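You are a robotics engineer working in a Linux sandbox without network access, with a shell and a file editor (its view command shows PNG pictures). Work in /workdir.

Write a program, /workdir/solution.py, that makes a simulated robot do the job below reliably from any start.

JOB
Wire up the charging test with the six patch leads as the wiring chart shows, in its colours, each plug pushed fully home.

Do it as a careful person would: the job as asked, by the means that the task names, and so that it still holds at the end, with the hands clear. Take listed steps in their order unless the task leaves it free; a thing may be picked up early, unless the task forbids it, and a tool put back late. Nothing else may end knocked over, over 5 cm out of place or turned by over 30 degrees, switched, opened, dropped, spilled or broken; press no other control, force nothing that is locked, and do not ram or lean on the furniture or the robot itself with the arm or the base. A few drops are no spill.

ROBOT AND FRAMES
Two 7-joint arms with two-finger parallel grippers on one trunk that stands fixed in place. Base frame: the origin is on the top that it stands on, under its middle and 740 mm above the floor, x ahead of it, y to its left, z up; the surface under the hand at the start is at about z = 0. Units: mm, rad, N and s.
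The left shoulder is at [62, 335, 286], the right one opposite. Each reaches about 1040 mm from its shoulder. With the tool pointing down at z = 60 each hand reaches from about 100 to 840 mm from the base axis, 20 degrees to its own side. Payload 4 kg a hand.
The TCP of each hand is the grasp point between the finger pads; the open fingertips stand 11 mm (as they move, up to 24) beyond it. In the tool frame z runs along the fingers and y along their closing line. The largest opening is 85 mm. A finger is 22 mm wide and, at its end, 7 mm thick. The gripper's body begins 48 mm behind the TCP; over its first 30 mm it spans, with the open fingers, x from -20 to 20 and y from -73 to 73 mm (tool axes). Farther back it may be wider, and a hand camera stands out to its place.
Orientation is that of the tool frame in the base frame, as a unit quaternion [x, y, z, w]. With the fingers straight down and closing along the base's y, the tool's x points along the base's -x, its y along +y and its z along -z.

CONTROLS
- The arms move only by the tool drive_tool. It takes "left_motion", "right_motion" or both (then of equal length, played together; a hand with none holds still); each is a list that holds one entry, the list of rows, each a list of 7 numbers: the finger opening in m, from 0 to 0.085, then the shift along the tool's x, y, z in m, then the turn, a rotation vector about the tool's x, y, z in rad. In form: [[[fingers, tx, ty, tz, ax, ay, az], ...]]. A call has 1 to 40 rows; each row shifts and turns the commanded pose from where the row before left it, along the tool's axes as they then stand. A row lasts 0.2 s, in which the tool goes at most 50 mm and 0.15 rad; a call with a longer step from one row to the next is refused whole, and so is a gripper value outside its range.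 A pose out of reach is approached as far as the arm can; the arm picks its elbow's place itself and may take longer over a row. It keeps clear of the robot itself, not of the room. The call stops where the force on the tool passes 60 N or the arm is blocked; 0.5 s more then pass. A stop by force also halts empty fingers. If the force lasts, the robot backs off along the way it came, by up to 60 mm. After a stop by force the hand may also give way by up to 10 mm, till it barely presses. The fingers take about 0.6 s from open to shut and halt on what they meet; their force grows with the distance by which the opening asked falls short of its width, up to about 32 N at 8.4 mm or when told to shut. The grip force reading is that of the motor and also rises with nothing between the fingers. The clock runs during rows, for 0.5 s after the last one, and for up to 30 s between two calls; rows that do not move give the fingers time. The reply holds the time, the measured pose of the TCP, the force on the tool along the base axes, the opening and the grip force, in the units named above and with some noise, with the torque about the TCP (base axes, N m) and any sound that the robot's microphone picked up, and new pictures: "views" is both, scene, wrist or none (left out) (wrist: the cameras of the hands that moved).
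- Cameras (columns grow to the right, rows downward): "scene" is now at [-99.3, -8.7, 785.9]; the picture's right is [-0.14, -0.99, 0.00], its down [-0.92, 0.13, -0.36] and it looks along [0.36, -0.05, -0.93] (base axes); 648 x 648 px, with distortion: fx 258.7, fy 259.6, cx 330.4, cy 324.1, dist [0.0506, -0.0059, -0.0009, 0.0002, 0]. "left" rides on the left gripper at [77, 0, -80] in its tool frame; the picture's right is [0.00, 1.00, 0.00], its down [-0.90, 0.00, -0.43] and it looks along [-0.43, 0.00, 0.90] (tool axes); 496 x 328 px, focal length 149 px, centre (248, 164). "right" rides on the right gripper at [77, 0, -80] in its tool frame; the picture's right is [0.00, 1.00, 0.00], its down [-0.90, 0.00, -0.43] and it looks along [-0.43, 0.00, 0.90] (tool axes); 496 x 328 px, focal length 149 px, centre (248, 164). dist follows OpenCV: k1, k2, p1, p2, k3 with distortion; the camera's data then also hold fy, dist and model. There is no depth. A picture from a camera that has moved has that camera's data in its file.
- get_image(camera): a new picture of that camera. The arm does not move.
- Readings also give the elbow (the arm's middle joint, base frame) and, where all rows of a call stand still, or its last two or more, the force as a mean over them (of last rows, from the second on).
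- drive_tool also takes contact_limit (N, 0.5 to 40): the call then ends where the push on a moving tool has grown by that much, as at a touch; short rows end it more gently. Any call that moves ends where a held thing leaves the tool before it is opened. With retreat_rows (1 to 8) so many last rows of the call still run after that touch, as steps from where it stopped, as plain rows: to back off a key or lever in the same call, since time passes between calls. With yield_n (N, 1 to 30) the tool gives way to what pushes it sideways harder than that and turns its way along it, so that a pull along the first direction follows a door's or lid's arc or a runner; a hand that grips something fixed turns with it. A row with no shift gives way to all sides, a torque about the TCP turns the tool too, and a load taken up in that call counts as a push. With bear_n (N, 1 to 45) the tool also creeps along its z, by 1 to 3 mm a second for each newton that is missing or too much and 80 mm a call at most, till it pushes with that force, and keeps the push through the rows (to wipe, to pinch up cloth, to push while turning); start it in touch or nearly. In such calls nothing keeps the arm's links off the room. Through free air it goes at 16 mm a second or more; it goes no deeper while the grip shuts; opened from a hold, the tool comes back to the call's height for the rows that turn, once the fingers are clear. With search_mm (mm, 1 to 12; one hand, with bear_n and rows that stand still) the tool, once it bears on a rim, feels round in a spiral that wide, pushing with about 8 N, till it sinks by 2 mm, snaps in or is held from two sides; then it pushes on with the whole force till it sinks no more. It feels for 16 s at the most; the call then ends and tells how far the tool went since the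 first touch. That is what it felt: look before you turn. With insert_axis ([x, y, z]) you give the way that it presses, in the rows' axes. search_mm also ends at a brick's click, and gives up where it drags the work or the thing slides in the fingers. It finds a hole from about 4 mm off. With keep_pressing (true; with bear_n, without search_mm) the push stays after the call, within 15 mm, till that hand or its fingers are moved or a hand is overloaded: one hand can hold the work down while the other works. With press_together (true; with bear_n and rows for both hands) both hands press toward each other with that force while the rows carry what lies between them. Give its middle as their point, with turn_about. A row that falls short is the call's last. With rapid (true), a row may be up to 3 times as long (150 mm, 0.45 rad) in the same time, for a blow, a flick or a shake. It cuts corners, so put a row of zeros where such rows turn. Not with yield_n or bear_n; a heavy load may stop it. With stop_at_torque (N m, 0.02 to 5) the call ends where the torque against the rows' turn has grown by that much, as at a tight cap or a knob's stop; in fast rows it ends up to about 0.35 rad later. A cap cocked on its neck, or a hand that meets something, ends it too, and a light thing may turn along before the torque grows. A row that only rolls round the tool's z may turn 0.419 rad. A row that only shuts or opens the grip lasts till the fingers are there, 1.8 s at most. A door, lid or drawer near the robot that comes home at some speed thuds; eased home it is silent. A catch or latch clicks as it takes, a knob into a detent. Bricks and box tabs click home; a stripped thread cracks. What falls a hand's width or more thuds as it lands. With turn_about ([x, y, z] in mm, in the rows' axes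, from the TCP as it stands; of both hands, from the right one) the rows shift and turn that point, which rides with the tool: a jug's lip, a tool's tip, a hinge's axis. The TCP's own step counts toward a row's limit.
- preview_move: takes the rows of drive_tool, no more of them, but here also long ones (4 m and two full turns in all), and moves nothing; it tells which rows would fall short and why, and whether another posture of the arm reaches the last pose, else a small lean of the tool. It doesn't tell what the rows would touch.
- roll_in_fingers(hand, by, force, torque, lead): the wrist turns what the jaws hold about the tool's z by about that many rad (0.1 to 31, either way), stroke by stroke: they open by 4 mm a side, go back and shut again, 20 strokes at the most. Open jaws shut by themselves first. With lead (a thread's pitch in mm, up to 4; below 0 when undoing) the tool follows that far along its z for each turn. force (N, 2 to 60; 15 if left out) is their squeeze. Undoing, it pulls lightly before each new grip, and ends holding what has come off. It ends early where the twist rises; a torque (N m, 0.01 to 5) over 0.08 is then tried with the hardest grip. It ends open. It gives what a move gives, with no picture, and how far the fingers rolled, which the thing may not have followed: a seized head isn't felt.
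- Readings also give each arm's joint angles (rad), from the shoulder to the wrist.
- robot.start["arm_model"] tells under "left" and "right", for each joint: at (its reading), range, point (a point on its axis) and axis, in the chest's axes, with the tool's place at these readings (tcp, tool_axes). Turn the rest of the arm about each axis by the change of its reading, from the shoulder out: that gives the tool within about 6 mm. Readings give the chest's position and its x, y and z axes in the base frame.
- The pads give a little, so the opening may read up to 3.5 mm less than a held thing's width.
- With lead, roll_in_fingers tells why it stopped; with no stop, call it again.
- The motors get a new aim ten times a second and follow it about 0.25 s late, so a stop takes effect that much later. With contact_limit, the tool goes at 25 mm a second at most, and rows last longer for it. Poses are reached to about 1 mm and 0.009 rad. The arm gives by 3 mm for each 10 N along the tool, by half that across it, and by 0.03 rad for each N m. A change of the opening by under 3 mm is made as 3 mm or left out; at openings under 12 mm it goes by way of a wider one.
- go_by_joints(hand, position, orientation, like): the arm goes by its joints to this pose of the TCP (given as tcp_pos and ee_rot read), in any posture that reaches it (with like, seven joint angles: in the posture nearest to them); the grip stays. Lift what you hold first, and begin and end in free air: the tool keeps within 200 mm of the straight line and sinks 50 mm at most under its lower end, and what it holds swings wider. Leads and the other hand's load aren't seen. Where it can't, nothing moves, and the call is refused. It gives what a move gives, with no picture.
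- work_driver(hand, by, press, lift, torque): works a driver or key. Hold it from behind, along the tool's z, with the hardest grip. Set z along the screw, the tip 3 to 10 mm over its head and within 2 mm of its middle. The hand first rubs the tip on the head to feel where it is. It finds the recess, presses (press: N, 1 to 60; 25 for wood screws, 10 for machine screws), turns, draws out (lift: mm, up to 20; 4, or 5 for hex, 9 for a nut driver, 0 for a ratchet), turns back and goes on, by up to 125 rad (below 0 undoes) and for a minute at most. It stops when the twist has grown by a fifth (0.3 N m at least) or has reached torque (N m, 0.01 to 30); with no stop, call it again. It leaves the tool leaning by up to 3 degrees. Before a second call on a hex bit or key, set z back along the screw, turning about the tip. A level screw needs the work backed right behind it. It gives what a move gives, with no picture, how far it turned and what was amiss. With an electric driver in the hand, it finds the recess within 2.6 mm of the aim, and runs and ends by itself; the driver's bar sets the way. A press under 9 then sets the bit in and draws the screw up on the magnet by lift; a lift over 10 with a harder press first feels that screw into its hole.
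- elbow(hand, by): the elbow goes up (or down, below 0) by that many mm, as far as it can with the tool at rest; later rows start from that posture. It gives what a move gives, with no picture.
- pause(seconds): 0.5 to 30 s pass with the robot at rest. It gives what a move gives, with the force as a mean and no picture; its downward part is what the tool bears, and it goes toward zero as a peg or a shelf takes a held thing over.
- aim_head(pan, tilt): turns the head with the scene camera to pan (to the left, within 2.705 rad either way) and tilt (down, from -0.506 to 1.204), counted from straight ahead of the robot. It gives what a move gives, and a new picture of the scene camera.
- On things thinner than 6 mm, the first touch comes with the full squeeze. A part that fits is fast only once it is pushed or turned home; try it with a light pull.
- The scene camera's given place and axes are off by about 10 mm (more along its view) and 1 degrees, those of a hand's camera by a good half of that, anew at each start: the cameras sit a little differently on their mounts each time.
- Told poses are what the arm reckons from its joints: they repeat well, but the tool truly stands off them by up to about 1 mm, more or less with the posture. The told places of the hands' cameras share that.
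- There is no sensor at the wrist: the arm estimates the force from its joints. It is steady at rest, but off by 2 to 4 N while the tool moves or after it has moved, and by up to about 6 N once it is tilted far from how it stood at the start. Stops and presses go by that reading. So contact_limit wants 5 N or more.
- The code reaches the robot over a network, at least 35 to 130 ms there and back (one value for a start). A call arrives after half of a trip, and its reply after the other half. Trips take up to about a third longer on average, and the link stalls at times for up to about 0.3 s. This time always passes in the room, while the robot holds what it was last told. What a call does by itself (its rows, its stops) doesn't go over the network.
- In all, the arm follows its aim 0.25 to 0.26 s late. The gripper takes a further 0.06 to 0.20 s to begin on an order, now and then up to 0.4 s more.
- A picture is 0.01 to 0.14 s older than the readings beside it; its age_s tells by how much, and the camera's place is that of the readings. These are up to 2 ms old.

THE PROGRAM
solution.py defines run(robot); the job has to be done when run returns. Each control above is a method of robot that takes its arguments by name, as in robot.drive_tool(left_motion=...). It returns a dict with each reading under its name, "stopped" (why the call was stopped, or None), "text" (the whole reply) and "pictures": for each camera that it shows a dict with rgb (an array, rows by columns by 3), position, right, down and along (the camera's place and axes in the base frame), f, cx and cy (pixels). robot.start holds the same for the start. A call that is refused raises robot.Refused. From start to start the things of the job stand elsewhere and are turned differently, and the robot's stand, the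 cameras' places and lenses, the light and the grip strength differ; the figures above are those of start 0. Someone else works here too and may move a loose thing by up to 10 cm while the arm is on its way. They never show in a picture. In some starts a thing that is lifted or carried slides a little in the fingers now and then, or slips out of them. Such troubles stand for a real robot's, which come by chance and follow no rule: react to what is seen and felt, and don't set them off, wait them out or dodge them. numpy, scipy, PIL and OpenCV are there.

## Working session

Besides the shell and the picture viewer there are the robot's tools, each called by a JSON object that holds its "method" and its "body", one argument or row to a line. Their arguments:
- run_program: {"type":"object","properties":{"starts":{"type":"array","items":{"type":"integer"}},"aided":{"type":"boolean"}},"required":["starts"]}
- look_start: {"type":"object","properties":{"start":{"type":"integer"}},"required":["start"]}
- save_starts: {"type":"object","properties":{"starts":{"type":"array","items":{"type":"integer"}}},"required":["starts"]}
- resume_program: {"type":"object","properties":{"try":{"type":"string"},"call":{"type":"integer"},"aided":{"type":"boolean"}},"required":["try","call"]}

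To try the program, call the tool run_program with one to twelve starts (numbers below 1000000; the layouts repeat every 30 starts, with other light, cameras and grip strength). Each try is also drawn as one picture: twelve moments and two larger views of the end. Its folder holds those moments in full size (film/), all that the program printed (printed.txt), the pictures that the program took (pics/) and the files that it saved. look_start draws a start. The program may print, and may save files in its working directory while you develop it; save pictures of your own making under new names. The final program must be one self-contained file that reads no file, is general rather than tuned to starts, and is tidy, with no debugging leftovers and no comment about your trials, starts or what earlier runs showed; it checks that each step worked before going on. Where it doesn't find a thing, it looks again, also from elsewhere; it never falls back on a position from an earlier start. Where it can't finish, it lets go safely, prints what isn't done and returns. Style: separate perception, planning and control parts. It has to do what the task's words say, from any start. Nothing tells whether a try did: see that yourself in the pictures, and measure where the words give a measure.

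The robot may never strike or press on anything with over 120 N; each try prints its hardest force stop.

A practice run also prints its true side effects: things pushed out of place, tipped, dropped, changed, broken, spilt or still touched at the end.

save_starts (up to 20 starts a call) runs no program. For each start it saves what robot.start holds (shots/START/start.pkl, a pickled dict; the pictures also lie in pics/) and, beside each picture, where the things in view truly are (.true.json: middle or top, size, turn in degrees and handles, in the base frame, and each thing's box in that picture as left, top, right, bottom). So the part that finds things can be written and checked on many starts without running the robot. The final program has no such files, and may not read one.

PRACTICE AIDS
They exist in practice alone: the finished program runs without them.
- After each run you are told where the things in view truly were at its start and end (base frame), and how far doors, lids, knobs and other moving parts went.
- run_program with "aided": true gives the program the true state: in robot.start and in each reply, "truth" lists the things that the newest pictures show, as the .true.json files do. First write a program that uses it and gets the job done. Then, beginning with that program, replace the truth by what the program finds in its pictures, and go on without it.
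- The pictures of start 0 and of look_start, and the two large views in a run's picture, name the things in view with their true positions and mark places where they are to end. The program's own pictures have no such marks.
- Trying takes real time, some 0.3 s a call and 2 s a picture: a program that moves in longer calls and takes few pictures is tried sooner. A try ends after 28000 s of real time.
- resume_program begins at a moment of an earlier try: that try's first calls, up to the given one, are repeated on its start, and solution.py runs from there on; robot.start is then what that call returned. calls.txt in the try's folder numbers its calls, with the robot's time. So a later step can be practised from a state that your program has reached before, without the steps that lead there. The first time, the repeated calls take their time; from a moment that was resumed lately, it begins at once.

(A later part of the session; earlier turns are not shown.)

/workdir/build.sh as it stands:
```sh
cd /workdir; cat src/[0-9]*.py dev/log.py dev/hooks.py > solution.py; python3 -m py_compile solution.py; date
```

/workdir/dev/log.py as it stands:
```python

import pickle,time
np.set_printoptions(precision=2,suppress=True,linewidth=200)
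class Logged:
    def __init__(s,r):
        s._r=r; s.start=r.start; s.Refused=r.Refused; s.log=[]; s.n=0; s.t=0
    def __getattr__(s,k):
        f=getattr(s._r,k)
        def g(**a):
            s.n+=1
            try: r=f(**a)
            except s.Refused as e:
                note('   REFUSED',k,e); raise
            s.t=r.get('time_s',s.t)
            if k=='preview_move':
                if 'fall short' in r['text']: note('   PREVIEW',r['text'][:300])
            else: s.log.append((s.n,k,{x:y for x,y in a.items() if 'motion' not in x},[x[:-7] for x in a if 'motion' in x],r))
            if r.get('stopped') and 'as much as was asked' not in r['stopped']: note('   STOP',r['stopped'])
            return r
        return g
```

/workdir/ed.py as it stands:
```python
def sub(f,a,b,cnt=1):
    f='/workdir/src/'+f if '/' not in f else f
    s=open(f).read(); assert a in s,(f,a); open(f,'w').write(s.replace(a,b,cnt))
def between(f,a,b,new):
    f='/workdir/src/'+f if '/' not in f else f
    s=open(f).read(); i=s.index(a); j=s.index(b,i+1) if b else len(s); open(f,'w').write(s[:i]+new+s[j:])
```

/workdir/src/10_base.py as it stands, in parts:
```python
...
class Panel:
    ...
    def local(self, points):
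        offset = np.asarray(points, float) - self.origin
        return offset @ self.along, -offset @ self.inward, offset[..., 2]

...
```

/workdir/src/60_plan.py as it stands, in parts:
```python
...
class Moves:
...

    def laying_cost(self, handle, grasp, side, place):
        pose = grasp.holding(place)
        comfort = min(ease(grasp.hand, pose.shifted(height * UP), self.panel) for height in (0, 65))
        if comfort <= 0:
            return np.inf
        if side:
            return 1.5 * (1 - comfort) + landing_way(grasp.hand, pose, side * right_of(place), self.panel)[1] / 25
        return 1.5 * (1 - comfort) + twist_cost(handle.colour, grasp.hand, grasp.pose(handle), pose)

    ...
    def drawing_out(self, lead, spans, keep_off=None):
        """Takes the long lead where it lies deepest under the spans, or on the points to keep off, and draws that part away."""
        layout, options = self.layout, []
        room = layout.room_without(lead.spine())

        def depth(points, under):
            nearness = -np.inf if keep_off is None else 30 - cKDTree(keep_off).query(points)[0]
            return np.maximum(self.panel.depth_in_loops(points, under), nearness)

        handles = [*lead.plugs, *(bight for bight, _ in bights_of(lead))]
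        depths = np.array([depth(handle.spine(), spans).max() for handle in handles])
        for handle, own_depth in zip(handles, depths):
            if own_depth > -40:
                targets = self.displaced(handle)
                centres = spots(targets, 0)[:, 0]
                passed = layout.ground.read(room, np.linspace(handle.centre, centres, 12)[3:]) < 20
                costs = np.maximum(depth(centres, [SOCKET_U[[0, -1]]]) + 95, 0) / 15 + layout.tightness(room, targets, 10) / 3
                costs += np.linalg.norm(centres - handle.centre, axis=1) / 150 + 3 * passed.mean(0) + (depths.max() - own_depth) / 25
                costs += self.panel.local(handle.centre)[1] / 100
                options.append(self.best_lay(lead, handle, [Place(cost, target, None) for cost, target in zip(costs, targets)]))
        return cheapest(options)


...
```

View /workdir/view/a.png

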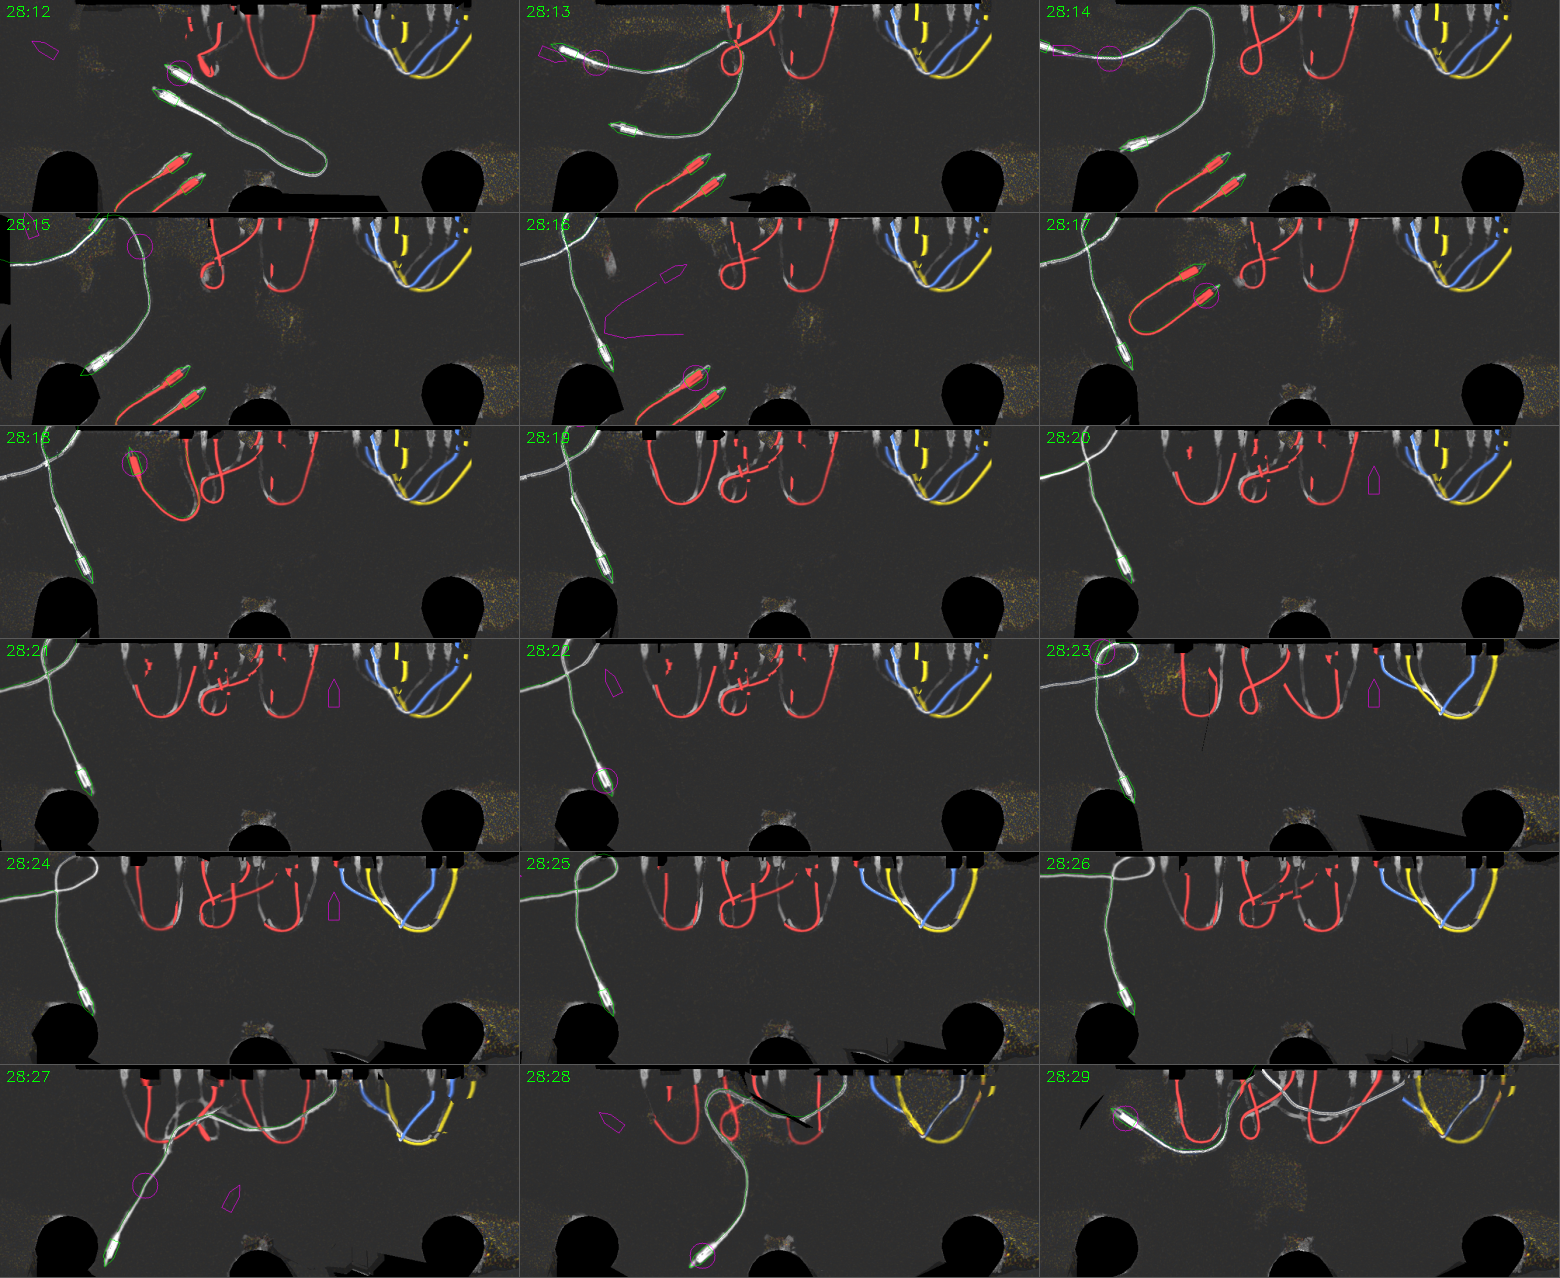

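```bash
cd /workdir && cat replan.py; cat cmp.py; cat lib.py; grep -c "row 39.*blocked" runs/024_start*/notes.txt | tr '\n' ' '; grep -h "Lay.*black" runs/02[346]_start*/notes.txt | grep -v "(39" | awk '{print $8,$9,$11,$12}' | sed 's/^/ /' | head -90
```

```text
from lib import *
import gzip
exec(open('/workdir/dev/hooks.py').read().split('_steps=Planner')[0])
def restore(d,n):
    x=pickle.load(gzip.open(f'/workdir/runs/{d}/plan%02d.pkl.gz'%n))
    g=Ground(x[0],x[2].shape); g.cover=x[1].astype('f4')/255; g.sharpness=x[2].astype('f4')/200
    b=Bench.__new__(Bench); b.ground=g; b.panel=Panel(*x[3]); b.panel.plugged=x[4]
    return b,[(c,Grasp(*t)) for c,t in x[5] if t and len(t)==5],x[6],Counter(x[7] if len(x)>7 else {})
if __name__=='__main__':
    ims=[]
    for a in sys.argv[1:]:
        d,n=a.split(':'); b,sb,w,lays=restore(d,int(n)); t=time.time(); leads,ok=b.leads(); t1=time.time()
        s=Planner(Layout(b.ground,b.panel,leads,sb,w),lays).next_step()
        print(a,ok,'%.1f+%.1fs'%(t1-t,time.time()-t1),_st(s,b.panel))
        ims.append(label(_draw(b.ground,leads,s)[50:480,90:1000],a))
    sheet([cv2.resize(i,None,fx=.85,fy=.85,interpolation=cv2.INTER_AREA) for i in ims],2,bgr=True)
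from replan import *
import re
from replan import _st
bad=0;tot=0
for d in sys.argv[1:]:
    for l in open(f'runs/{d}/notes.txt'):
        m=re.search(r'PLAN (\d+) \S+ (\d+) (.*)',l)
        if not m or int(m[1])>22: continue
        b,sb,w,lays=restore(d,int(m[1])); leads,ok=b.leads()
        s=_st(Planner(Layout(b.ground,b.panel,leads,sb,w),lays).next_step(),b.panel); tot+=1
        f=lambda s:re.sub(r'\([^)]*\)','',' '.join(s.split()[:1]+s.split()[2:]))
        if f(s)!=f(m[3]) or (not ok and m[2]=='12'): bad+=1; print(d,m[1],ok,'\n   was',m[3],'\n   now',s)
print(bad,tot)
import glob,pickle,json,sys,time,os
for _f in sorted(glob.glob('/workdir/src/[0-9]*.py')): exec(compile(open(_f).read(),_f,'exec'))
np.set_printoptions(precision=2,suppress=True,linewidth=170)
def load(s): return pickle.load(open(f'/workdir/shots/{s}/start.pkl','rb'))
def sheet(ims,cols,out='/workdir/view/a.png',bgr=False):
    H=max(i.shape[0] for i in ims);W=max(i.shape[1] for i in ims)
    ims=[cv2.copyMakeBorder(i if i.ndim==3 else np.dstack([i]*3),0,H-i.shape[0]+2,0,W-i.shape[1]+2,0) for i in ims]
    while len(ims)%cols: ims.append(ims[0]*0)
    a=np.vstack([np.hstack(ims[i:i+cols]) for i in range(0,len(ims),cols)])
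    cv2.imwrite(out,a if bgr else a[:,:,::-1])
def label(im,t,at=(4,14),c=(0,255,0)):
    im=np.ascontiguousarray(im); cv2.putText(im,str(t),at,0,.45,c,1,cv2.LINE_AA); return im
PAL=np.array([[255,40,40],[255,230,0],[60,120,255],[255,255,255]],np.float32)
def draw_ground(g,leads=(),singles=(),crop=None):
    im=np.clip(g.cover@PAL+(g.sharpness>0)[...,None]*np.array([30,30,30])+(g.sharpness>.45)[...,None]*15,0,255).astype('u1')
    px=lambda p:np.round((np.asarray(p)-g.corner)[...,1::-1]).astype(np.int32)
    for l in leads:
        if l.cord is not None: cv2.polylines(im,[px(l.cord[::3])+[0,5]],False,(0,200,0),1)
    for p,c in [(p,(0,255,0)) for l in leads for p in l.plugs]+[(p,(255,0,255)) for p in singles]:
        cv2.polylines(im,[px(p.at([REAR,FRONT,TIP,FRONT,REAR],[8,8,0,-8,-8]))],True,c,1)
    im=np.ascontiguousarray(im[::-1,::-1])
    for p in [p for l in leads for p in l.plugs]+list(singles):
        q=np.array(im.shape[1::-1])-px(p.centre)
        cv2.putText(im,'%d'%(p.score*100),(int(q[0])-8,int(q[1])-9),0,.35,(0,255,255))
    return im
runs/024_start13/notes.txt:1 runs/024_start14/notes.txt:1 runs/024_start15/notes.txt:0 runs/024_start16/notes.txt:1 runs/024_start18/notes.txt:2 runs/024_start19/notes.txt:0 runs/024_start20/notes.txt:1 runs/024_start21/notes.txt:1 runs/024_start22/notes.txt:1 runs/024_start23/notes.txt:2 runs/024_start24/notes.txt:2 runs/024_start25/notes.txt:0  19.0 black(125,101,110) -> black(125,251,110)
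 14.8 black~(221,127,73) -> black~(343,273,73)
 3.8 black(246,241,112) -> black(0,75,0)
 7.3 black(9,76,66) -> black(-20,95,0)
 18.9 black~(350,142,118) -> black~(151,257,118)
 5.9 black(237,283,88) -> black(40,185,55)
 19.1 black~(459,162,-71) -> black~(363,277,-71)
 23.7 black(362,63,58) -> black(40,185,55)
 26.8 black~(402,94,-130) -> black~(337,273,-130)
 22.1 black~(418,151,-158) -> black~(418,301,-158)
 30.6 black~(406,72,-146) -> black~(259,248,-146)
 20.9 black(478,163,-166) -> black(-0,95,-0)
 26.7 black~(385,81,-0) -> black~(385,231,-0)
 32.6 black~(403,124,150) -> black~(403,314,150)
 30.7 black~(443,197,160) -> black~(295,223,160)
 32.8 black~(367,166,149) -> black~(327,274,149)
 19.3 black~(227,124,-64) -> black~(279,265,-64)
 21.1 black~(322,104,131) -> black~(322,254,131)
 9.9 black(407,83,26) -> black(0,120,25)
 23.4 black~(413,97,-157) -> black~(414,287,-157)
 19.1 black(426,128,-152) -> black(-20,95,-0)
 28.3 black~(389,101,172) -> black~(389,251,172)
 44.5 black~(402,104,160) -> black~(467,282,160)
 42.0 black~(407,118,163) -> black~(407,268,163)
 40.9 black~(407,140,168) -> black~(355,281,168)
 53.5 black~(404,113,156) -> black~(257,289,156)
 54.0 black~(402,139,160) -> black~(350,280,160)
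 66.8 black~(234,77,-67) -> black~(382,254,-67)
 63.1 black~(413,77,-176) -> black~(413,227,-176)
 53.6 black~(379,150,162) -> black~(380,300,162)
 61.4 black~(383,154,166) -> black~(435,295,166)
 74.8 black~(416,130,167) -> black~(481,308,167)
 69.6 black~(384,136,161) -> black~(333,277,161)
 76.5 black~(383,140,164) -> black~(448,318,164)
 23.2 black~(407,139,117) -> black~(356,279,117)
 3.9 black(244,269,72) -> black(-0,95,0)
 18.4 black~(419,150,108) -> black~(379,258,108)
 3.4 black(198,242,86) -> black(-0,120,0)
 20.1 black~(515,208,-81) -> black~(386,283,-81)
 12.9 black~(267,336,-26) -> black~(364,221,-26)
 4.2 black(318,311,152) -> black(-20,95,55)
 6.6 black(222,316,76) -> black(-40,150,25)
 22.4 black~(440,110,118) -> black~(317,256,118)
 14.6 black~(230,128,88) -> black~(281,269,88)
 19.1 black~(469,204,-168) -> black~(304,299,-168)
 3.2 black(177,246,48) -> black(-0,95,-0)
 10.9 black(188,152,76) -> black(-0,95,0)
 5.8 black(178,305,74) -> black(-0,150,-0)
 15.5 black(118,102,110) -> black(118,252,110)
 16.5 black~(191,126,94) -> black~(140,267,94)
 14.7 black~(155,271,-86) -> black~(172,224,-86)
 10.8 black(103,292,154) -> black(-20,95,25)
 14.2 black(90,279,122) -> black(-0,95,-0)
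 2.6 black(175,263,60) -> black(-0,95,0)
 18.4 black~(378,139,101) -> black~(379,254,101)
 5.6 black(184,285,102) -> black(-0,150,-0)
 14.6 black(198,129,82) -> black(146,270,82)
 3.9 black(160,270,100) -> black(0,120,0)
 18.7 black~(439,122,-53) -> black~(388,263,-53)
 12.7 black~(260,277,-12) -> black~(334,189,-12)
 14.8 black(149,105,112) -> black(150,255,112)
 22.8 black(170,145,110) -> black(170,260,110)
 20.6 black~(233,153,-102) -> black~(273,261,-102)
 5.6 black(191,280,86) -> black(20,150,25)
 21.1 black(128,122,60) -> black(-99,82,60)
 20.0 black~(-49,103,-112) -> black~(-128,89,-112)
 22.0 black~(-60,96,-89) -> black~(-139,82,-89)
 25.2 black~(60,53,20) -> black~(-127,20,20)
 12.7 black(-34,238,-156) -> black(-20,75,25)
 22.5 black~(-224,81,-95) -> black~(-207,34,-95)
 13.1 black~(68,202,-29) -> black~(216,229,-29)
 8.6 black(132,323,132) -> black(-20,95,55)
 18.3 black~(462,146,-81) -> black~(423,254,-81)
 4.6 black(207,262,84) -> black(-0,120,0)
 19.7 black~(514,210,-83) -> black~(415,267,-83)
 12.9 black~(230,300,-67) -> black~(31,185,-67)
 12.7 black~(254,308,-13) -> black~(328,220,-13)
 6.4 black(312,303,156) -> black(0,150,55)
 18.4 black~(439,111,118) -> black~(317,256,118)
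 15.1 black~(380,168,-136) -> black~(380,248,-136)
 19.4 black~(421,179,118) -> black~(421,259,118)
 20.4 black~(410,253,-60) -> black~(331,267,-60)
 12.8 black(375,86,10) -> black(-0,75,-0)
 13.7 black~(265,165,144) -> black~(66,280,144)
 15.5 black(119,101,110) -> black(119,251,110)
 16.5 black~(230,133,68) -> black~(179,274,68)
 4.7 black(-17,259,-180) -> black(372,185,-55)
 18.9 black~(249,113,-64) -> black~(249,263,-64)
 15.1 black~(242,123,-88) -> black~(293,264,-88)
 16.5 black(157,103,104) -> black(157,253,104)
```

```bash
cd /workdir && python3 - <<'E'
from ed import *
sub('60_plan.py',"""                costs += self.panel.local(handle.centre)[1] / 100
""","""                costs += self.panel.local(handle.centre)[1] / 100 + self.overrun(lead, handle, centres)
""")
sub('60_plan.py',"""    def laying_cost(self, handle, grasp, side, place):""","""    def overrun(self, lead, handle, centres):
        \"\"\"For each new centre of the handle, the cost of pushing the plugs near it toward the bench's left edge.\"\"\"
        ahead = [self.panel.local(centres + plug.centre - handle.centre)[0] for plug in lead.plugs
                 if np.linalg.norm(plug.centre - handle.centre) < 110]
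        return np.maximum(-60 - np.min([self.panel.local(centres)[0], *ahead], 0), 0) / 10

    def laying_cost(self, handle, grasp, side, place):""")
E
python3 replan.py 026_start28:12 026_start28:13 026_start28:14 026_start28:15 026_start28:19 026_start28:20
```

```text
026_start28:12 True 0.3+1.6s Lay 22.3 black(128,122,60) right/0/0/0 -> black(327,237,60) s0
026_start28:13 True 0.3+2.5s Lay 22.8 black~(-26,110,-98) right/0/-24/0 -> black~(13,218,-98) s0
026_start28:14 True 0.3+2.0s Lay 24.8 black~(-36,94,-79) right/0/-24/0 -> black~(-64,169,-79) s0
026_start28:15 True 0.4+1.8s Lay 26.9 black~(68,100,10) right/0/0/0 -> black~(68,215,10) s0
026_start28:19 True 0.4+1.5s Insert 7.5 black(-76,-25,-46) left/0/22/0 -> bank - s0
026_start28:20 True 0.2+0.8s Lay 2.7 black(-273,79,80) left/0/-12/0 -> black(392,95,0) s0
```

View /workdir/view/a.png

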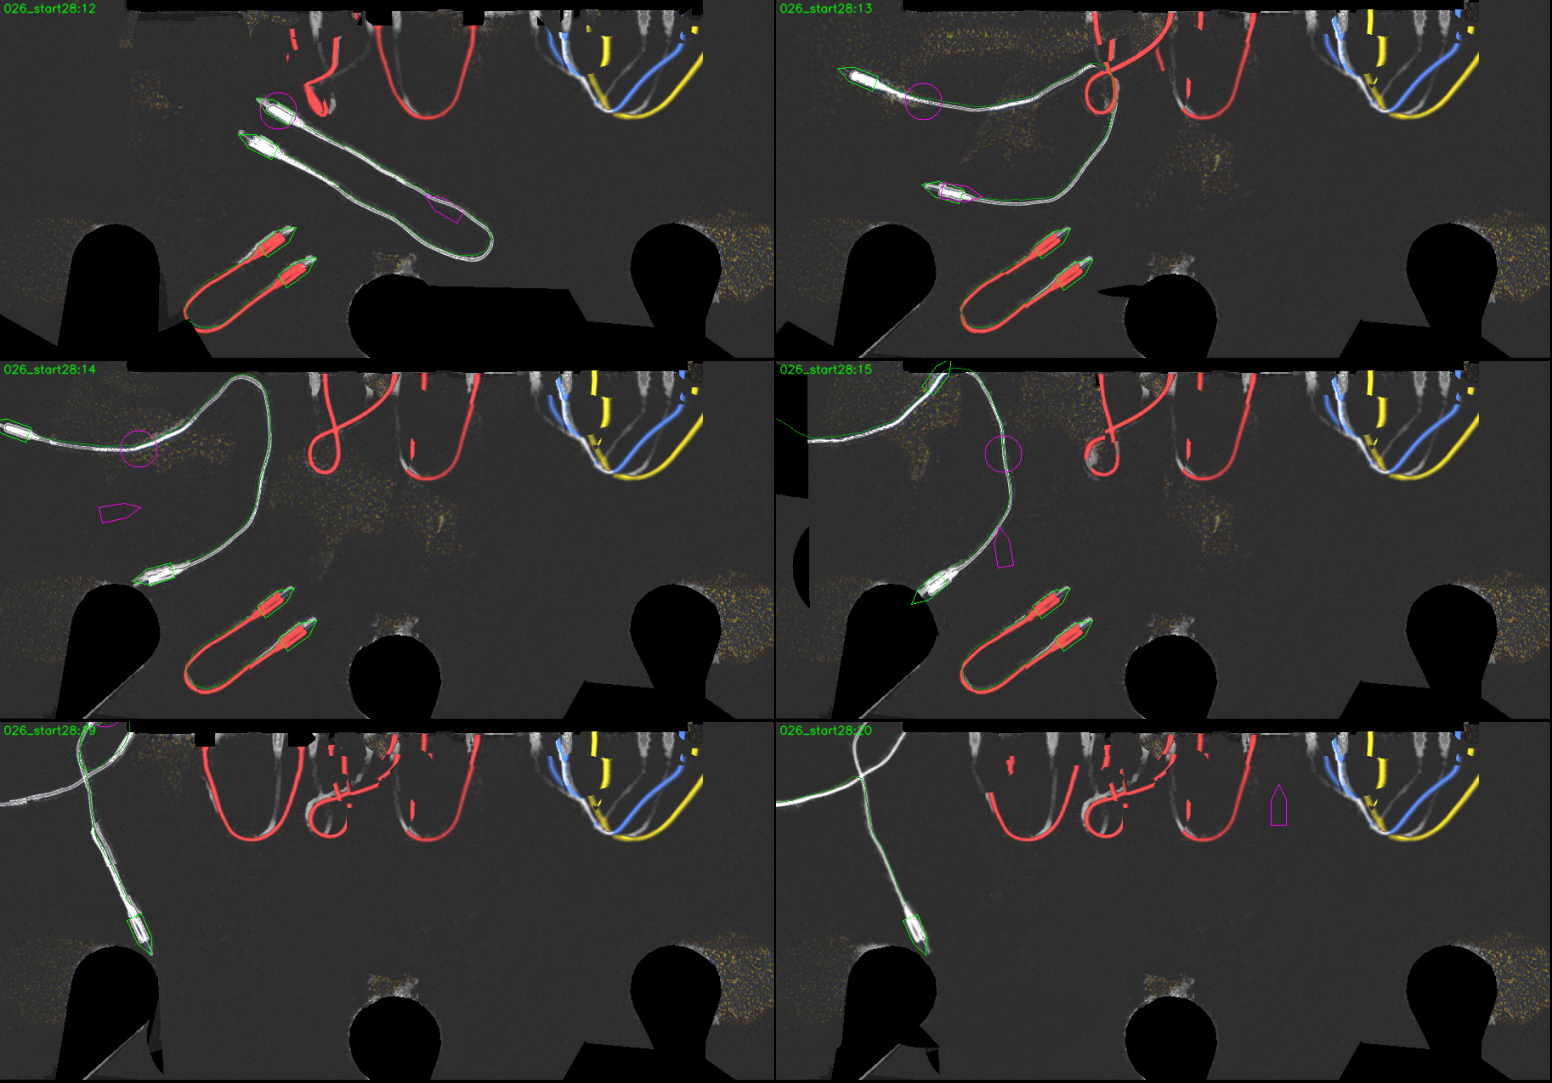

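```bash
cd /workdir && bash build.sh
```

```text
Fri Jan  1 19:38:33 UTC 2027
```

{"method": "run_program", "body": {
  "starts": [58,56,57,59,30,31,32,33,34,36,38,40]
}}

```text
start 58: the program ran to its end; ended at 1598 s after 725 calls; force stops 0; side effects: none; picture: runs/027_start58/film.png
truly, at the start (base frame, mm): red patch lead middle [22.0, 202.0, 3.0]; red banana plug middle [56.0, 118.0, 6.0], turned 54.0 degrees; red banana plug middle [91.0, 144.0, 6.0], turned -158.0 degrees; red patch lead middle [320.0, 304.0, 3.0]; red banana plug middle [281.0, 222.0, 6.0], turned 6.0 degrees; red banana plug middle [324.0, 213.0, 6.0], turned 154.0 degrees; red patch lead middle [333.0, -119.0, 3.0]; red banana plug middle [275.0, -51.0, 6.0], turned 62.0 degrees; red banana plug middle [314.0, -29.0, 6.0], turned -167.0 degrees; black patch lead middle [143.0, 2.0, 2.0]; black banana plug middle [207.0, 157.0, 6.0], turned -23.0 degrees; black banana plug middle [245.0, 135.0, 6.0], turned -24.0 degrees; yellow patch lead middle [235.0, -289.0, 3.0]; yellow banana plug middle [265.0, -203.0, 6.0], turned 124.0 degrees; yellow banana plug middle [302.0, -227.0, 6.0], turned 2.0 degrees; blue patch lead middle [343.0, -471.0, 3.0]
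truly, at the end (base frame, mm): red patch lead middle [287.0, 168.0, 28.0]; red banana plug middle [356.0, 221.0, 50.0], turned -91.0 degrees; red banana plug middle [356.0, 131.0, 50.0], turned 90.0 degrees; red patch lead middle [276.0, -44.0, 26.0]; red banana plug middle [356.0, -91.0, 50.0], turned -90.0 degrees; red banana plug middle [356.0, -2.0, 50.0], turned 98.0 degrees; red patch lead middle [284.0, 74.0, 31.0]; red banana plug middle [356.0, 27.0, 50.0], turned -88.0 degrees; red banana plug middle [356.0, 91.0, 50.0], turned 90.0 degrees; black patch lead middle [232.0, 69.0, 20.0]; black banana plug middle [356.0, 265.0, 50.0], turned 84.0 degrees; black banana plug middle [356.0, -127.0, 50.0], turned 86.0 degrees; yellow patch lead middle [276.0, -261.0, 31.0]; yellow banana plug middle [356.0, -199.0, 50.0], turned 75.0 degrees; yellow banana plug middle [356.0, -317.0, 50.0], turned 89.0 degrees; blue patch lead middle [285.0, -231.0, 31.0]

start 56: the program ran to its end; ended at 1698 s after 749 calls; force stops 0; side effects: none; picture: runs/027_start56/film.png
truly, at the start (base frame, mm): red patch lead middle [126.0, 225.0, 3.0]; red banana plug middle [109.0, 136.0, 6.0], turned 21.0 degrees; red banana plug middle [153.0, 139.0, 6.0], turned 169.0 degrees; red patch lead middle [311.0, 263.0, 3.0]; red banana plug middle [293.0, 174.0, 6.0], turned 20.0 degrees; red banana plug middle [337.0, 176.0, 6.0], turned 168.0 degrees; red patch lead middle [363.0, -195.0, 5.0]; red banana plug middle [293.0, -134.0, 6.0], turned 10.0 degrees; red banana plug middle [328.0, -114.0, 6.0], turned 34.0 degrees; black patch lead middle [368.0, -120.0, 3.0]; black banana plug middle [345.0, 50.0, 6.0], turned 0.0 degrees; black banana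 plug middle [390.0, 44.0, 6.0], turned 3.0 degrees; yellow patch lead middle [406.0, -444.0, 3.0]; yellow banana plug middle [340.0, -382.0, 6.0], turned -170.0 degrees; yellow banana plug middle [377.0, -358.0, 6.0], turned 67.0 degrees; blue patch lead middle [240.0, -377.0, 3.0]
truly, at the end (base frame, mm): red patch lead middle [338.0, 117.0, 28.0]; red banana plug middle [406.0, 171.0, 50.0], turned -100.0 degrees; red banana plug middle [406.0, 81.0, 50.0], turned 90.0 degrees; red patch lead middle [327.0, -1.0, 28.0]; red banana plug middle [406.0, -23.0, 50.0], turned 91.0 degrees; red banana plug middle [406.0, 41.0, 50.0], turned 90.0 degrees; red patch lead middle [326.0, -96.0, 26.0]; red banana plug middle [406.0, -52.0, 50.0], turned -90.0 degrees; red banana plug middle [406.0, -141.0, 50.0], turned 90.0 degrees; black patch lead middle [283.0, 23.0, 25.0]; black banana plug middle [406.0, -177.0, 50.0], turned -88.0 degrees; black banana plug middle [406.0, 215.0, 50.0], turned -115.0 degrees; yellow patch lead middle [328.0, -309.0, 28.0]; yellow banana plug middle [406.0, -249.0, 50.0], turned -89.0 degrees; yellow banana plug middle [406.0, -367.0, 50.0], turned 80.0 degrees; blue patch lead middle [339.0, -278.0, 30.0]

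start 57: the program ran to its end; ended at 1272 s after 542 calls; force stops 0; side effects: none; picture: runs/027_start57/film.png
truly, at the start (base frame, mm): red patch lead middle [114.0, 221.0, 3.0]; red banana plug middle [140.0, 134.0, 6.0], turned 48.0 degrees; red banana plug middle [178.0, 157.0, 6.0], turned -164.0 degrees; red patch lead middle [287.0, 241.0, 3.0]; red banana plug middle [290.0, 150.0, 6.0], turned 33.0 degrees; red banana plug middle [332.0, 162.0, 6.0], turned -179.0 degrees; red patch lead middle [334.0, -125.0, 3.0]; red banana plug middle [288.0, -46.0, 6.0], turned 57.0 degrees; red banana plug middle [330.0, -33.0, 6.0], turned 166.0 degrees; black patch lead middle [181.0, -178.0, 2.0]; black banana plug middle [127.0, -19.0, 6.0], turned 22.0 degrees; black banana plug middle [170.0, -10.0, 6.0], turned 26.0 degrees; yellow patch lead middle [277.0, -359.0, 3.0]; yellow banana plug middle [313.0, -276.0, 6.0], turned 119.0 degrees; yellow banana plug middle [348.0, -303.0, 6.0], turned -3.0 degrees; blue patch lead middle [178.0, -308.0, 5.0]
truly, at the end (base frame, mm): red patch lead middle [325.0, -97.0, 28.0]; red banana plug middle [406.0, -141.0, 50.0], turned -91.0 degrees; red banana plug middle [406.0, -52.0, 50.0], turned 90.0 degrees; red patch lead middle [337.0, 119.0, 29.0]; red banana plug middle [406.0, 171.0, 50.0], turned 105.0 degrees; red banana plug middle [406.0, 81.0, 50.0], turned 91.0 degrees; red patch lead middle [331.0, 17.0, 30.0]; red banana plug middle [406.0, -23.0, 50.0], turned -88.0 degrees; red banana plug middle [406.0, 41.0, 50.0], turned 89.0 degrees; black patch lead middle [282.0, 18.0, 20.0]; black banana plug middle [406.0, 215.0, 50.0], turned -84.0 degrees; black banana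 plug middle [406.0, -177.0, 50.0], turned 84.0 degrees; yellow patch lead middle [340.0, -314.0, 30.0]; yellow banana plug middle [406.0, -367.0, 50.0], turned -91.0 degrees; yellow banana plug middle [406.0, -249.0, 50.0], turned 78.0 degrees; blue patch lead middle [340.0, -280.0, 30.0]

start 59: the program ran to its end; ended at 1706 s after 742 calls; force stops 0; side effects: none; picture: runs/027_start59/film.png
truly, at the start (base frame, mm): red patch lead middle [63.0, 181.0, 3.0]; red banana plug middle [61.0, 91.0, 6.0], turned 30.0 degrees; red banana plug middle [104.0, 100.0, 6.0], turned 178.0 degrees; red patch lead middle [302.0, 130.0, 3.0]; red banana plug middle [251.0, 55.0, 6.0], turned -2.0 degrees; red banana plug middle [292.0, 40.0, 6.0], turned 146.0 degrees; red patch lead middle [273.0, -238.0, 3.0]; red banana plug middle [282.0, -147.0, 6.0], turned 21.0 degrees; red banana plug middle [323.0, -162.0, 6.0], turned 130.0 degrees; black patch lead middle [167.0, -148.0, 2.0]; black banana plug middle [124.0, 15.0, 6.0], turned 14.0 degrees; black banana plug middle [168.0, 20.0, 6.0], turned 13.0 degrees; yellow patch lead middle [254.0, -461.0, 3.0]; yellow banana plug middle [238.0, -371.0, 6.0], turned 163.0 degrees; yellow banana plug middle [282.0, -374.0, 6.0], turned 25.0 degrees; blue patch lead middle [353.0, -561.0, 3.0]
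truly, at the end (base frame, mm): red patch lead middle [275.0, -146.0, 28.0]; red banana plug middle [356.0, -191.0, 50.0], turned -89.0 degrees; red banana plug middle [356.0, -102.0, 50.0], turned 91.0 degrees; red patch lead middle [274.0, 75.0, 29.0]; red banana plug middle [356.0, 31.0, 50.0], turned 160.0 degrees; red banana plug middle [356.0, 121.0, 50.0], turned 91.0 degrees; red patch lead middle [282.0, -31.0, 31.0]; red banana plug middle [356.0, -73.0, 50.0], turned 69.0 degrees; red banana plug middle [356.0, -9.0, 50.0], turned 89.0 degrees; black patch lead middle [233.0, -33.0, 18.0]; black banana plug middle [356.0, 165.0, 50.0], turned 78.0 degrees; black banana plug middle [356.0, -227.0, 50.0], turned -57.0 degrees; yellow patch lead middle [291.0, -364.0, 29.0]; yellow banana plug middle [356.0, -417.0, 50.0], turned -90.0 degrees; yellow banana plug middle [356.0, -299.0, 50.0], turned 89.0 degrees; blue patch lead middle [279.0, -326.0, 30.0]

start 30: the program ran to its end; ended at 1352 s after 622 calls; force stops 0; side effects: none; picture: runs/027_start30/film.png
truly, at the start (base frame, mm): red patch lead middle [150.0, 208.0, 3.0]; red banana plug middle [113.0, 125.0, 6.0], turned 8.0 degrees; red banana plug middle [157.0, 117.0, 6.0], turned 156.0 degrees; red patch lead middle [314.0, 248.0, 3.0]; red banana plug middle [258.0, 177.0, 6.0], turned -7.0 degrees; red banana plug middle [298.0, 159.0, 6.0], turned 141.0 degrees; red patch lead middle [329.0, -221.0, 3.0]; red banana plug middle [319.0, -131.0, 6.0], turned 33.0 degrees; red banana plug middle [362.0, -136.0, 6.0], turned 142.0 degrees; black patch lead middle [63.0, -157.0, 2.0]; black banana plug middle [133.0, -4.0, 6.0], turned -25.0 degrees; black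 banana plug middle [170.0, -27.0, 6.0], turned -26.0 degrees; yellow patch lead middle [326.0, -430.0, 3.0]; yellow banana plug middle [339.0, -340.0, 6.0], turned 134.0 degrees; yellow banana plug middle [380.0, -357.0, 6.0], turned 12.0 degrees; blue patch lead middle [217.0, -407.0, 3.0]
truly, at the end (base frame, mm): red patch lead middle [325.0, -96.0, 28.0]; red banana plug middle [406.0, -141.0, 50.0], turned -90.0 degrees; red banana plug middle [406.0, -52.0, 50.0], turned -92.0 degrees; red patch lead middle [326.0, 124.0, 26.0]; red banana plug middle [406.0, 81.0, 50.0], turned 108.0 degrees; red banana plug middle [406.0, 171.0, 50.0], turned 91.0 degrees; red patch lead middle [332.0, 18.0, 30.0]; red banana plug middle [406.0, -23.0, 50.0], turned -71.0 degrees; red banana plug middle [406.0, 41.0, 50.0], turned 90.0 degrees; black patch lead middle [309.0, 19.0, 23.0]; black banana plug middle [406.0, -177.0, 50.0], turned -88.0 degrees; black banana plug middle [406.0, 215.0, 50.0], turned -93.0 degrees; yellow patch lead middle [327.0, -310.0, 30.0]; yellow banana plug middle [406.0, -249.0, 50.0], turned -89.0 degrees; yellow banana plug middle [406.0, -367.0, 50.0], turned -64.0 degrees; blue patch lead middle [338.0, -279.0, 30.0]

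start 31: the program ran to its end; ended at 2161 s after 1001 calls; force stops 0; side effects: none; picture: runs/027_start31/film.png
truly, at the start (base frame, mm): red patch lead middle [203.0, 293.0, 3.0]; red banana plug middle [201.0, 202.0, 6.0], turned 30.0 degrees; red banana plug middle [244.0, 212.0, 6.0], turned 178.0 degrees; red patch lead middle [394.0, 255.0, 3.0]; red banana plug middle [336.0, 190.0, 6.0], turned -24.0 degrees; red banana plug middle [372.0, 165.0, 6.0], turned 140.0 degrees; red patch lead middle [336.0, -92.0, 3.0]; red banana plug middle [315.0, -3.0, 6.0], turned 155.0 degrees; red banana plug middle [359.0, -4.0, 6.0], turned 151.0 degrees; black patch lead middle [267.0, -68.0, 2.0]; black banana plug middle [276.0, 76.0, 6.0], turned 26.0 degrees; black banana plug middle [318.0, 91.0, 6.0], turned 24.0 degrees; yellow patch lead middle [305.0, -440.0, 3.0]; yellow banana plug middle [324.0, -351.0, 6.0], turned 131.0 degrees; yellow banana plug middle [363.0, -370.0, 6.0], turned 9.0 degrees; blue patch lead middle [210.0, -370.0, 3.0]
truly, at the end (base frame, mm): red patch lead middle [326.0, -96.0, 27.0]; red banana plug middle [406.0, -141.0, 50.0], turned -91.0 degrees; red banana plug middle [406.0, -52.0, 50.0], turned 91.0 degrees; red patch lead middle [327.0, -2.0, 30.0]; red banana plug middle [406.0, -23.0, 50.0], turned -94.0 degrees; red banana plug middle [406.0, 41.0, 50.0], turned 91.0 degrees; red patch lead middle [326.0, 123.0, 26.0]; red banana plug middle [406.0, 171.0, 50.0], turned -90.0 degrees; red banana plug middle [406.0, 81.0, 50.0], turned 86.0 degrees; black patch lead middle [334.0, 18.0, 40.0]; black banana plug middle [406.0, 215.0, 50.0], turned 83.0 degrees; black banana plug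 middle [406.0, -177.0, 50.0], turned 90.0 degrees; yellow patch lead middle [327.0, -310.0, 29.0]; yellow banana plug middle [406.0, -249.0, 50.0], turned -89.0 degrees; yellow banana plug middle [406.0, -367.0, 50.0], turned 105.0 degrees; blue patch lead middle [340.0, -278.0, 30.0]
Trying again: the right hand did not get to [194. 215.  42.]: None.
Trying again: the right hand did not get to [150.  39.  56.]: stopped in row 7 (right hand): the force on the tool changed by as much as was asked; the commanded pose now lies on the row's line, as far along as the tool got.

start 32: the program ran to its end; ended at 1317 s after 611 calls; force stops 0; side effects: none; picture: runs/027_start32/film.png
truly, at the start (base frame, mm): red patch lead middle [147.0, 268.0, 3.0]; red banana plug middle [116.0, 183.0, 6.0], turned 11.0 degrees; red banana plug middle [159.0, 178.0, 6.0], turned 159.0 degrees; red patch lead middle [323.0, 160.0, 3.0]; red banana plug middle [335.0, 70.0, 6.0], turned 39.0 degrees; red banana plug middle [376.0, 86.0, 6.0], turned -173.0 degrees; red patch lead middle [328.0, -173.0, 3.0]; red banana plug middle [312.0, -83.0, 6.0], turned 29.0 degrees; red banana plug middle [356.0, -86.0, 6.0], turned 165.0 degrees; black patch lead middle [151.0, -165.0, 2.0]; black banana plug middle [138.0, 2.0, 6.0], turned 4.0 degrees; black banana plug middle [182.0, 0.0, 6.0], turned 3.0 degrees; yellow patch lead middle [366.0, -279.0, 3.0]; yellow banana plug middle [294.0, -224.0, 6.0], turned 56.0 degrees; yellow banana plug middle [328.0, -197.0, 6.0], turned -117.0 degrees; blue patch lead middle [157.0, -429.0, 3.0]
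truly, at the end (base frame, mm): red patch lead middle [338.0, 116.0, 28.0]; red banana plug middle [406.0, 171.0, 50.0], turned 142.0 degrees; red banana plug middle [406.0, 81.0, 50.0], turned 90.0 degrees; red patch lead middle [322.0, 7.0, 31.0]; red banana plug middle [406.0, -23.0, 50.0], turned 104.0 degrees; red banana plug middle [406.0, 41.0, 50.0], turned 91.0 degrees; red patch lead middle [325.0, -97.0, 27.0]; red banana plug middle [406.0, -52.0, 50.0], turned -89.0 degrees; red banana plug middle [406.0, -141.0, 50.0], turned 90.0 degrees; black patch lead middle [282.0, 19.0, 21.0]; black banana plug middle [406.0, 215.0, 50.0], turned -48.0 degrees; black banana plug middle [406.0, -177.0, 50.0], turned -80.0 degrees; yellow patch lead middle [328.0, -309.0, 27.0]; yellow banana plug middle [406.0, -249.0, 50.0], turned -67.0 degrees; yellow banana plug middle [406.0, -367.0, 50.0], turned 90.0 degrees; blue patch lead middle [339.0, -278.0, 30.0]

start 33: the program ran to its end; ended at 1593 s after 732 calls; force stops 0; side effects: none; picture: runs/027_start33/film.png
truly, at the start (base frame, mm): red patch lead middle [69.0, 224.0, 3.0]; red banana plug middle [101.0, 139.0, 6.0], turned 52.0 degrees; red banana plug middle [137.0, 164.0, 6.0], turned -160.0 degrees; red patch lead middle [246.0, 204.0, 3.0]; red banana plug middle [265.0, 115.0, 6.0], turned 43.0 degrees; red banana plug middle [304.0, 134.0, 6.0], turned -169.0 degrees; red patch lead middle [327.0, -201.0, 3.0]; red banana plug middle [260.0, -140.0, 6.0], turned 44.0 degrees; red banana plug middle [296.0, -114.0, 6.0], turned 63.0 degrees; black patch lead middle [78.0, -162.0, 2.0]; black banana plug middle [158.0, -14.0, 6.0], turned -29.0 degrees; black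 banana plug middle [194.0, -40.0, 6.0], turned -30.0 degrees; yellow patch lead middle [230.0, -406.0, 3.0]; yellow banana plug middle [244.0, -316.0, 6.0], turned 135.0 degrees; yellow banana plug middle [284.0, -333.0, 6.0], turned 25.0 degrees; blue patch lead middle [204.0, -508.0, 3.0]
truly, at the end (base frame, mm): red patch lead middle [275.0, -147.0, 29.0]; red banana plug middle [356.0, -191.0, 50.0], turned -91.0 degrees; red banana plug middle [356.0, -102.0, 50.0], turned 91.0 degrees; red patch lead middle [283.0, -54.0, 33.0]; red banana plug middle [356.0, -9.0, 50.0], turned -102.0 degrees; red banana plug middle [356.0, -73.0, 50.0], turned 89.0 degrees; red patch lead middle [275.0, 73.0, 27.0]; red banana plug middle [356.0, 121.0, 50.0], turned -90.0 degrees; red banana plug middle [356.0, 31.0, 50.0], turned 81.0 degrees; black patch lead middle [232.0, -30.0, 20.0]; black banana plug middle [356.0, 165.0, 50.0], turned -13.0 degrees; black banana plug middle [356.0, -227.0, 50.0], turned 22.0 degrees; yellow patch lead middle [288.0, -366.0, 30.0]; yellow banana plug middle [356.0, -417.0, 50.0], turned -91.0 degrees; yellow banana plug middle [356.0, -299.0, 50.0], turned -10.0 degrees; blue patch lead middle [289.0, -328.0, 32.0]

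start 34: the program ran to its end; ended at 1419 s after 635 calls; force stops 0; side effects: none; picture: runs/027_start34/film.png
truly, at the start (base frame, mm): red patch lead middle [95.0, 223.0, 3.0]; red banana plug middle [120.0, 135.0, 6.0], turned 48.0 degrees; red banana plug middle [158.0, 158.0, 6.0], turned -164.0 degrees; red patch lead middle [299.0, 251.0, 3.0]; red banana plug middle [263.0, 167.0, 6.0], turned 8.0 degrees; red banana plug middle [306.0, 160.0, 6.0], turned 156.0 degrees; red patch lead middle [354.0, -47.0, 3.0]; red banana plug middle [312.0, 34.0, 6.0], turned 54.0 degrees; red banana plug middle [355.0, 45.0, 6.0], turned 163.0 degrees; black patch lead middle [251.0, -188.0, 2.0]; black banana plug middle [160.0, -47.0, 6.0], turned 36.0 degrees; black banana plug middle [200.0, -28.0, 6.0], turned 38.0 degrees; yellow patch lead middle [343.0, -319.0, 4.0]; yellow banana plug middle [293.0, -243.0, 6.0], turned -138.0 degrees; yellow banana plug middle [336.0, -228.0, 6.0], turned -164.0 degrees; blue patch lead middle [174.0, -377.0, 3.0]
truly, at the end (base frame, mm): red patch lead middle [325.0, -97.0, 28.0]; red banana plug middle [406.0, -141.0, 50.0], turned -89.0 degrees; red banana plug middle [406.0, -52.0, 50.0], turned 90.0 degrees; red patch lead middle [337.0, 120.0, 29.0]; red banana plug middle [406.0, 171.0, 50.0], turned 179.0 degrees; red banana plug middle [406.0, 81.0, 50.0], turned 90.0 degrees; red patch lead middle [332.0, 21.0, 32.0]; red banana plug middle [406.0, -23.0, 50.0], turned 69.0 degrees; red banana plug middle [406.0, 41.0, 50.0], turned 90.0 degrees; black patch lead middle [309.0, 18.0, 24.0]; black banana plug middle [406.0, 215.0, 50.0], turned 137.0 degrees; black banana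 plug middle [406.0, -177.0, 50.0], turned 91.0 degrees; yellow patch lead middle [329.0, -309.0, 26.0]; yellow banana plug middle [406.0, -249.0, 50.0], turned -87.0 degrees; yellow banana plug middle [406.0, -367.0, 50.0], turned 90.0 degrees; blue patch lead middle [339.0, -278.0, 30.0]

start 36: the program ran to its end; ended at 1273 s after 551 calls; force stops 0; side effects: none; picture: runs/027_start36/film.png
truly, at the start (base frame, mm): red patch lead middle [192.0, 239.0, 3.0]; red banana plug middle [181.0, 149.0, 6.0], turned 25.0 degrees; red banana plug middle [224.0, 154.0, 6.0], turned 173.0 degrees; red patch lead middle [313.0, 226.0, 3.0]; red banana plug middle [303.0, 136.0, 6.0], turned 25.0 degrees; red banana plug middle [346.0, 142.0, 6.0], turned 173.0 degrees; red patch lead middle [290.0, -189.0, 4.0]; red banana plug middle [291.0, -99.0, 6.0], turned 167.0 degrees; red banana plug middle [325.0, -106.0, 6.0], turned 170.0 degrees; black patch lead middle [223.0, -171.0, 2.0]; black banana plug middle [148.0, -21.0, 6.0], turned 30.0 degrees; black banana plug middle [189.0, -6.0, 6.0], turned 23.0 degrees; yellow patch lead middle [372.0, -363.0, 3.0]; yellow banana plug middle [335.0, -280.0, 6.0], turned 167.0 degrees; yellow banana plug middle [378.0, -272.0, 6.0], turned 45.0 degrees; blue patch lead middle [197.0, -432.0, 3.0]
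truly, at the end (base frame, mm): red patch lead middle [325.0, -96.0, 28.0]; red banana plug middle [406.0, -141.0, 50.0], turned -90.0 degrees; red banana plug middle [406.0, -52.0, 50.0], turned -111.0 degrees; red patch lead middle [337.0, 119.0, 29.0]; red banana plug middle [406.0, 171.0, 50.0], turned 99.0 degrees; red banana plug middle [406.0, 81.0, 50.0], turned 91.0 degrees; red patch lead middle [332.0, 18.0, 30.0]; red banana plug middle [406.0, -23.0, 50.0], turned 89.0 degrees; red banana plug middle [406.0, 41.0, 50.0], turned 90.0 degrees; black patch lead middle [323.0, 19.0, 24.0]; black banana plug middle [406.0, -177.0, 50.0], turned -93.0 degrees; black banana plug middle [406.0, 215.0, 50.0], turned 134.0 degrees; yellow patch lead middle [341.0, -315.0, 29.0]; yellow banana plug middle [406.0, -367.0, 50.0], turned -89.0 degrees; yellow banana plug middle [406.0, -249.0, 50.0], turned -72.0 degrees; blue patch lead middle [340.0, -278.0, 30.0]

start 38: the program ran to its end; ended at 1654 s after 745 calls; force stops 0; side effects: none; picture: runs/027_start38/film.png
truly, at the start (base frame, mm): red patch lead middle [247.0, 303.0, 3.0]; red banana plug middle [194.0, 229.0, 6.0], turned -4.0 degrees; red banana plug middle [235.0, 213.0, 6.0], turned 144.0 degrees; red patch lead middle [379.0, 243.0, 3.0]; red banana plug middle [328.0, 168.0, 6.0], turned -2.0 degrees; red banana plug middle [370.0, 153.0, 6.0], turned 146.0 degrees; red patch lead middle [208.0, -194.0, 3.0]; red banana plug middle [181.0, -107.0, 6.0], turned 44.0 degrees; red banana plug middle [225.0, -104.0, 6.0], turned 153.0 degrees; black patch lead middle [17.0, -192.0, 2.0]; black banana plug middle [95.0, -43.0, 6.0], turned -28.0 degrees;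 black banana plug middle [131.0, -68.0, 6.0], turned -29.0 degrees; yellow patch lead middle [390.0, -409.0, 3.0]; yellow banana plug middle [354.0, -325.0, 6.0], turned 166.0 degrees; yellow banana plug middle [397.0, -318.0, 6.0], turned 44.0 degrees; blue patch lead middle [172.0, -433.0, 3.0]
truly, at the end (base frame, mm): red patch lead middle [327.0, -96.0, 25.0]; red banana plug middle [406.0, -141.0, 50.0], turned -90.0 degrees; red banana plug middle [406.0, -52.0, 50.0], turned 90.0 degrees; red patch lead middle [323.0, 9.0, 29.0]; red banana plug middle [406.0, -23.0, 50.0], turned -91.0 degrees; red banana plug middle [406.0, 41.0, 50.0], turned 90.0 degrees; red patch lead middle [324.0, 124.0, 29.0]; red banana plug middle [406.0, 171.0, 50.0], turned -90.0 degrees; red banana plug middle [406.0, 81.0, 50.0], turned -85.0 degrees; black patch lead middle [282.0, 20.0, 20.0]; black banana plug middle [406.0, 215.0, 50.0], turned 74.0 degrees; black banana plug middle [406.0, -177.0, 50.0], turned -82.0 degrees; yellow patch lead middle [339.0, -314.0, 29.0]; yellow banana plug middle [406.0, -367.0, 50.0], turned -90.0 degrees; yellow banana plug middle [406.0, -249.0, 50.0], turned -84.0 degrees; blue patch lead middle [339.0, -279.0, 31.0]

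start 40: the program ran to its end; ended at 1405 s after 631 calls; force stops 0; side effects: none; picture: runs/027_start40/film.png
truly, at the start (base frame, mm): red patch lead middle [171.0, 268.0, 3.0]; red banana plug middle [152.0, 180.0, 6.0], turned 20.0 degrees; red banana plug middle [196.0, 181.0, 6.0], turned 168.0 degrees; red patch lead middle [330.0, 260.0, 3.0]; red banana plug middle [291.0, 178.0, 6.0], turned 6.0 degrees; red banana plug middle [334.0, 169.0, 6.0], turned 154.0 degrees; red patch lead middle [395.0, -136.0, 3.0]; red banana plug middle [347.0, -70.0, 6.0], turned -176.0 degrees; red banana plug middle [382.0, -43.0, 6.0], turned 69.0 degrees; black patch lead middle [239.0, -107.0, 2.0]; black banana plug middle [156.0, 39.0, 6.0], turned 29.0 degrees; black banana plug middle [197.0, 56.0, 6.0], turned 28.0 degrees; yellow patch lead middle [360.0, -329.0, 3.0]; yellow banana plug middle [313.0, -250.0, 6.0], turned 158.0 degrees; yellow banana plug middle [355.0, -238.0, 6.0], turned 82.0 degrees; blue patch lead middle [262.0, -418.0, 3.0]
truly, at the end (base frame, mm): red patch lead middle [325.0, -96.0, 28.0]; red banana plug middle [406.0, -141.0, 50.0], turned -91.0 degrees; red banana plug middle [406.0, -52.0, 50.0], turned 92.0 degrees; red patch lead middle [337.0, 121.0, 29.0]; red banana plug middle [406.0, 171.0, 50.0], turned 99.0 degrees; red banana plug middle [406.0, 81.0, 50.0], turned 93.0 degrees; red patch lead middle [329.0, 31.0, 30.0]; red banana plug middle [406.0, 41.0, 50.0], turned 89.0 degrees; red banana plug middle [406.0, -23.0, 50.0], turned 89.0 degrees; black patch lead middle [314.0, -5.0, 30.0]; black banana plug middle [406.0, -177.0, 50.0], turned 90.0 degrees; black banana plug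 middle [406.0, 215.0, 50.0], turned -90.0 degrees; yellow patch lead middle [327.0, -309.0, 30.0]; yellow banana plug middle [406.0, -249.0, 50.0], turned -89.0 degrees; yellow banana plug middle [406.0, -367.0, 50.0], turned -107.0 degrees; blue patch lead middle [339.0, -278.0, 30.0]
```

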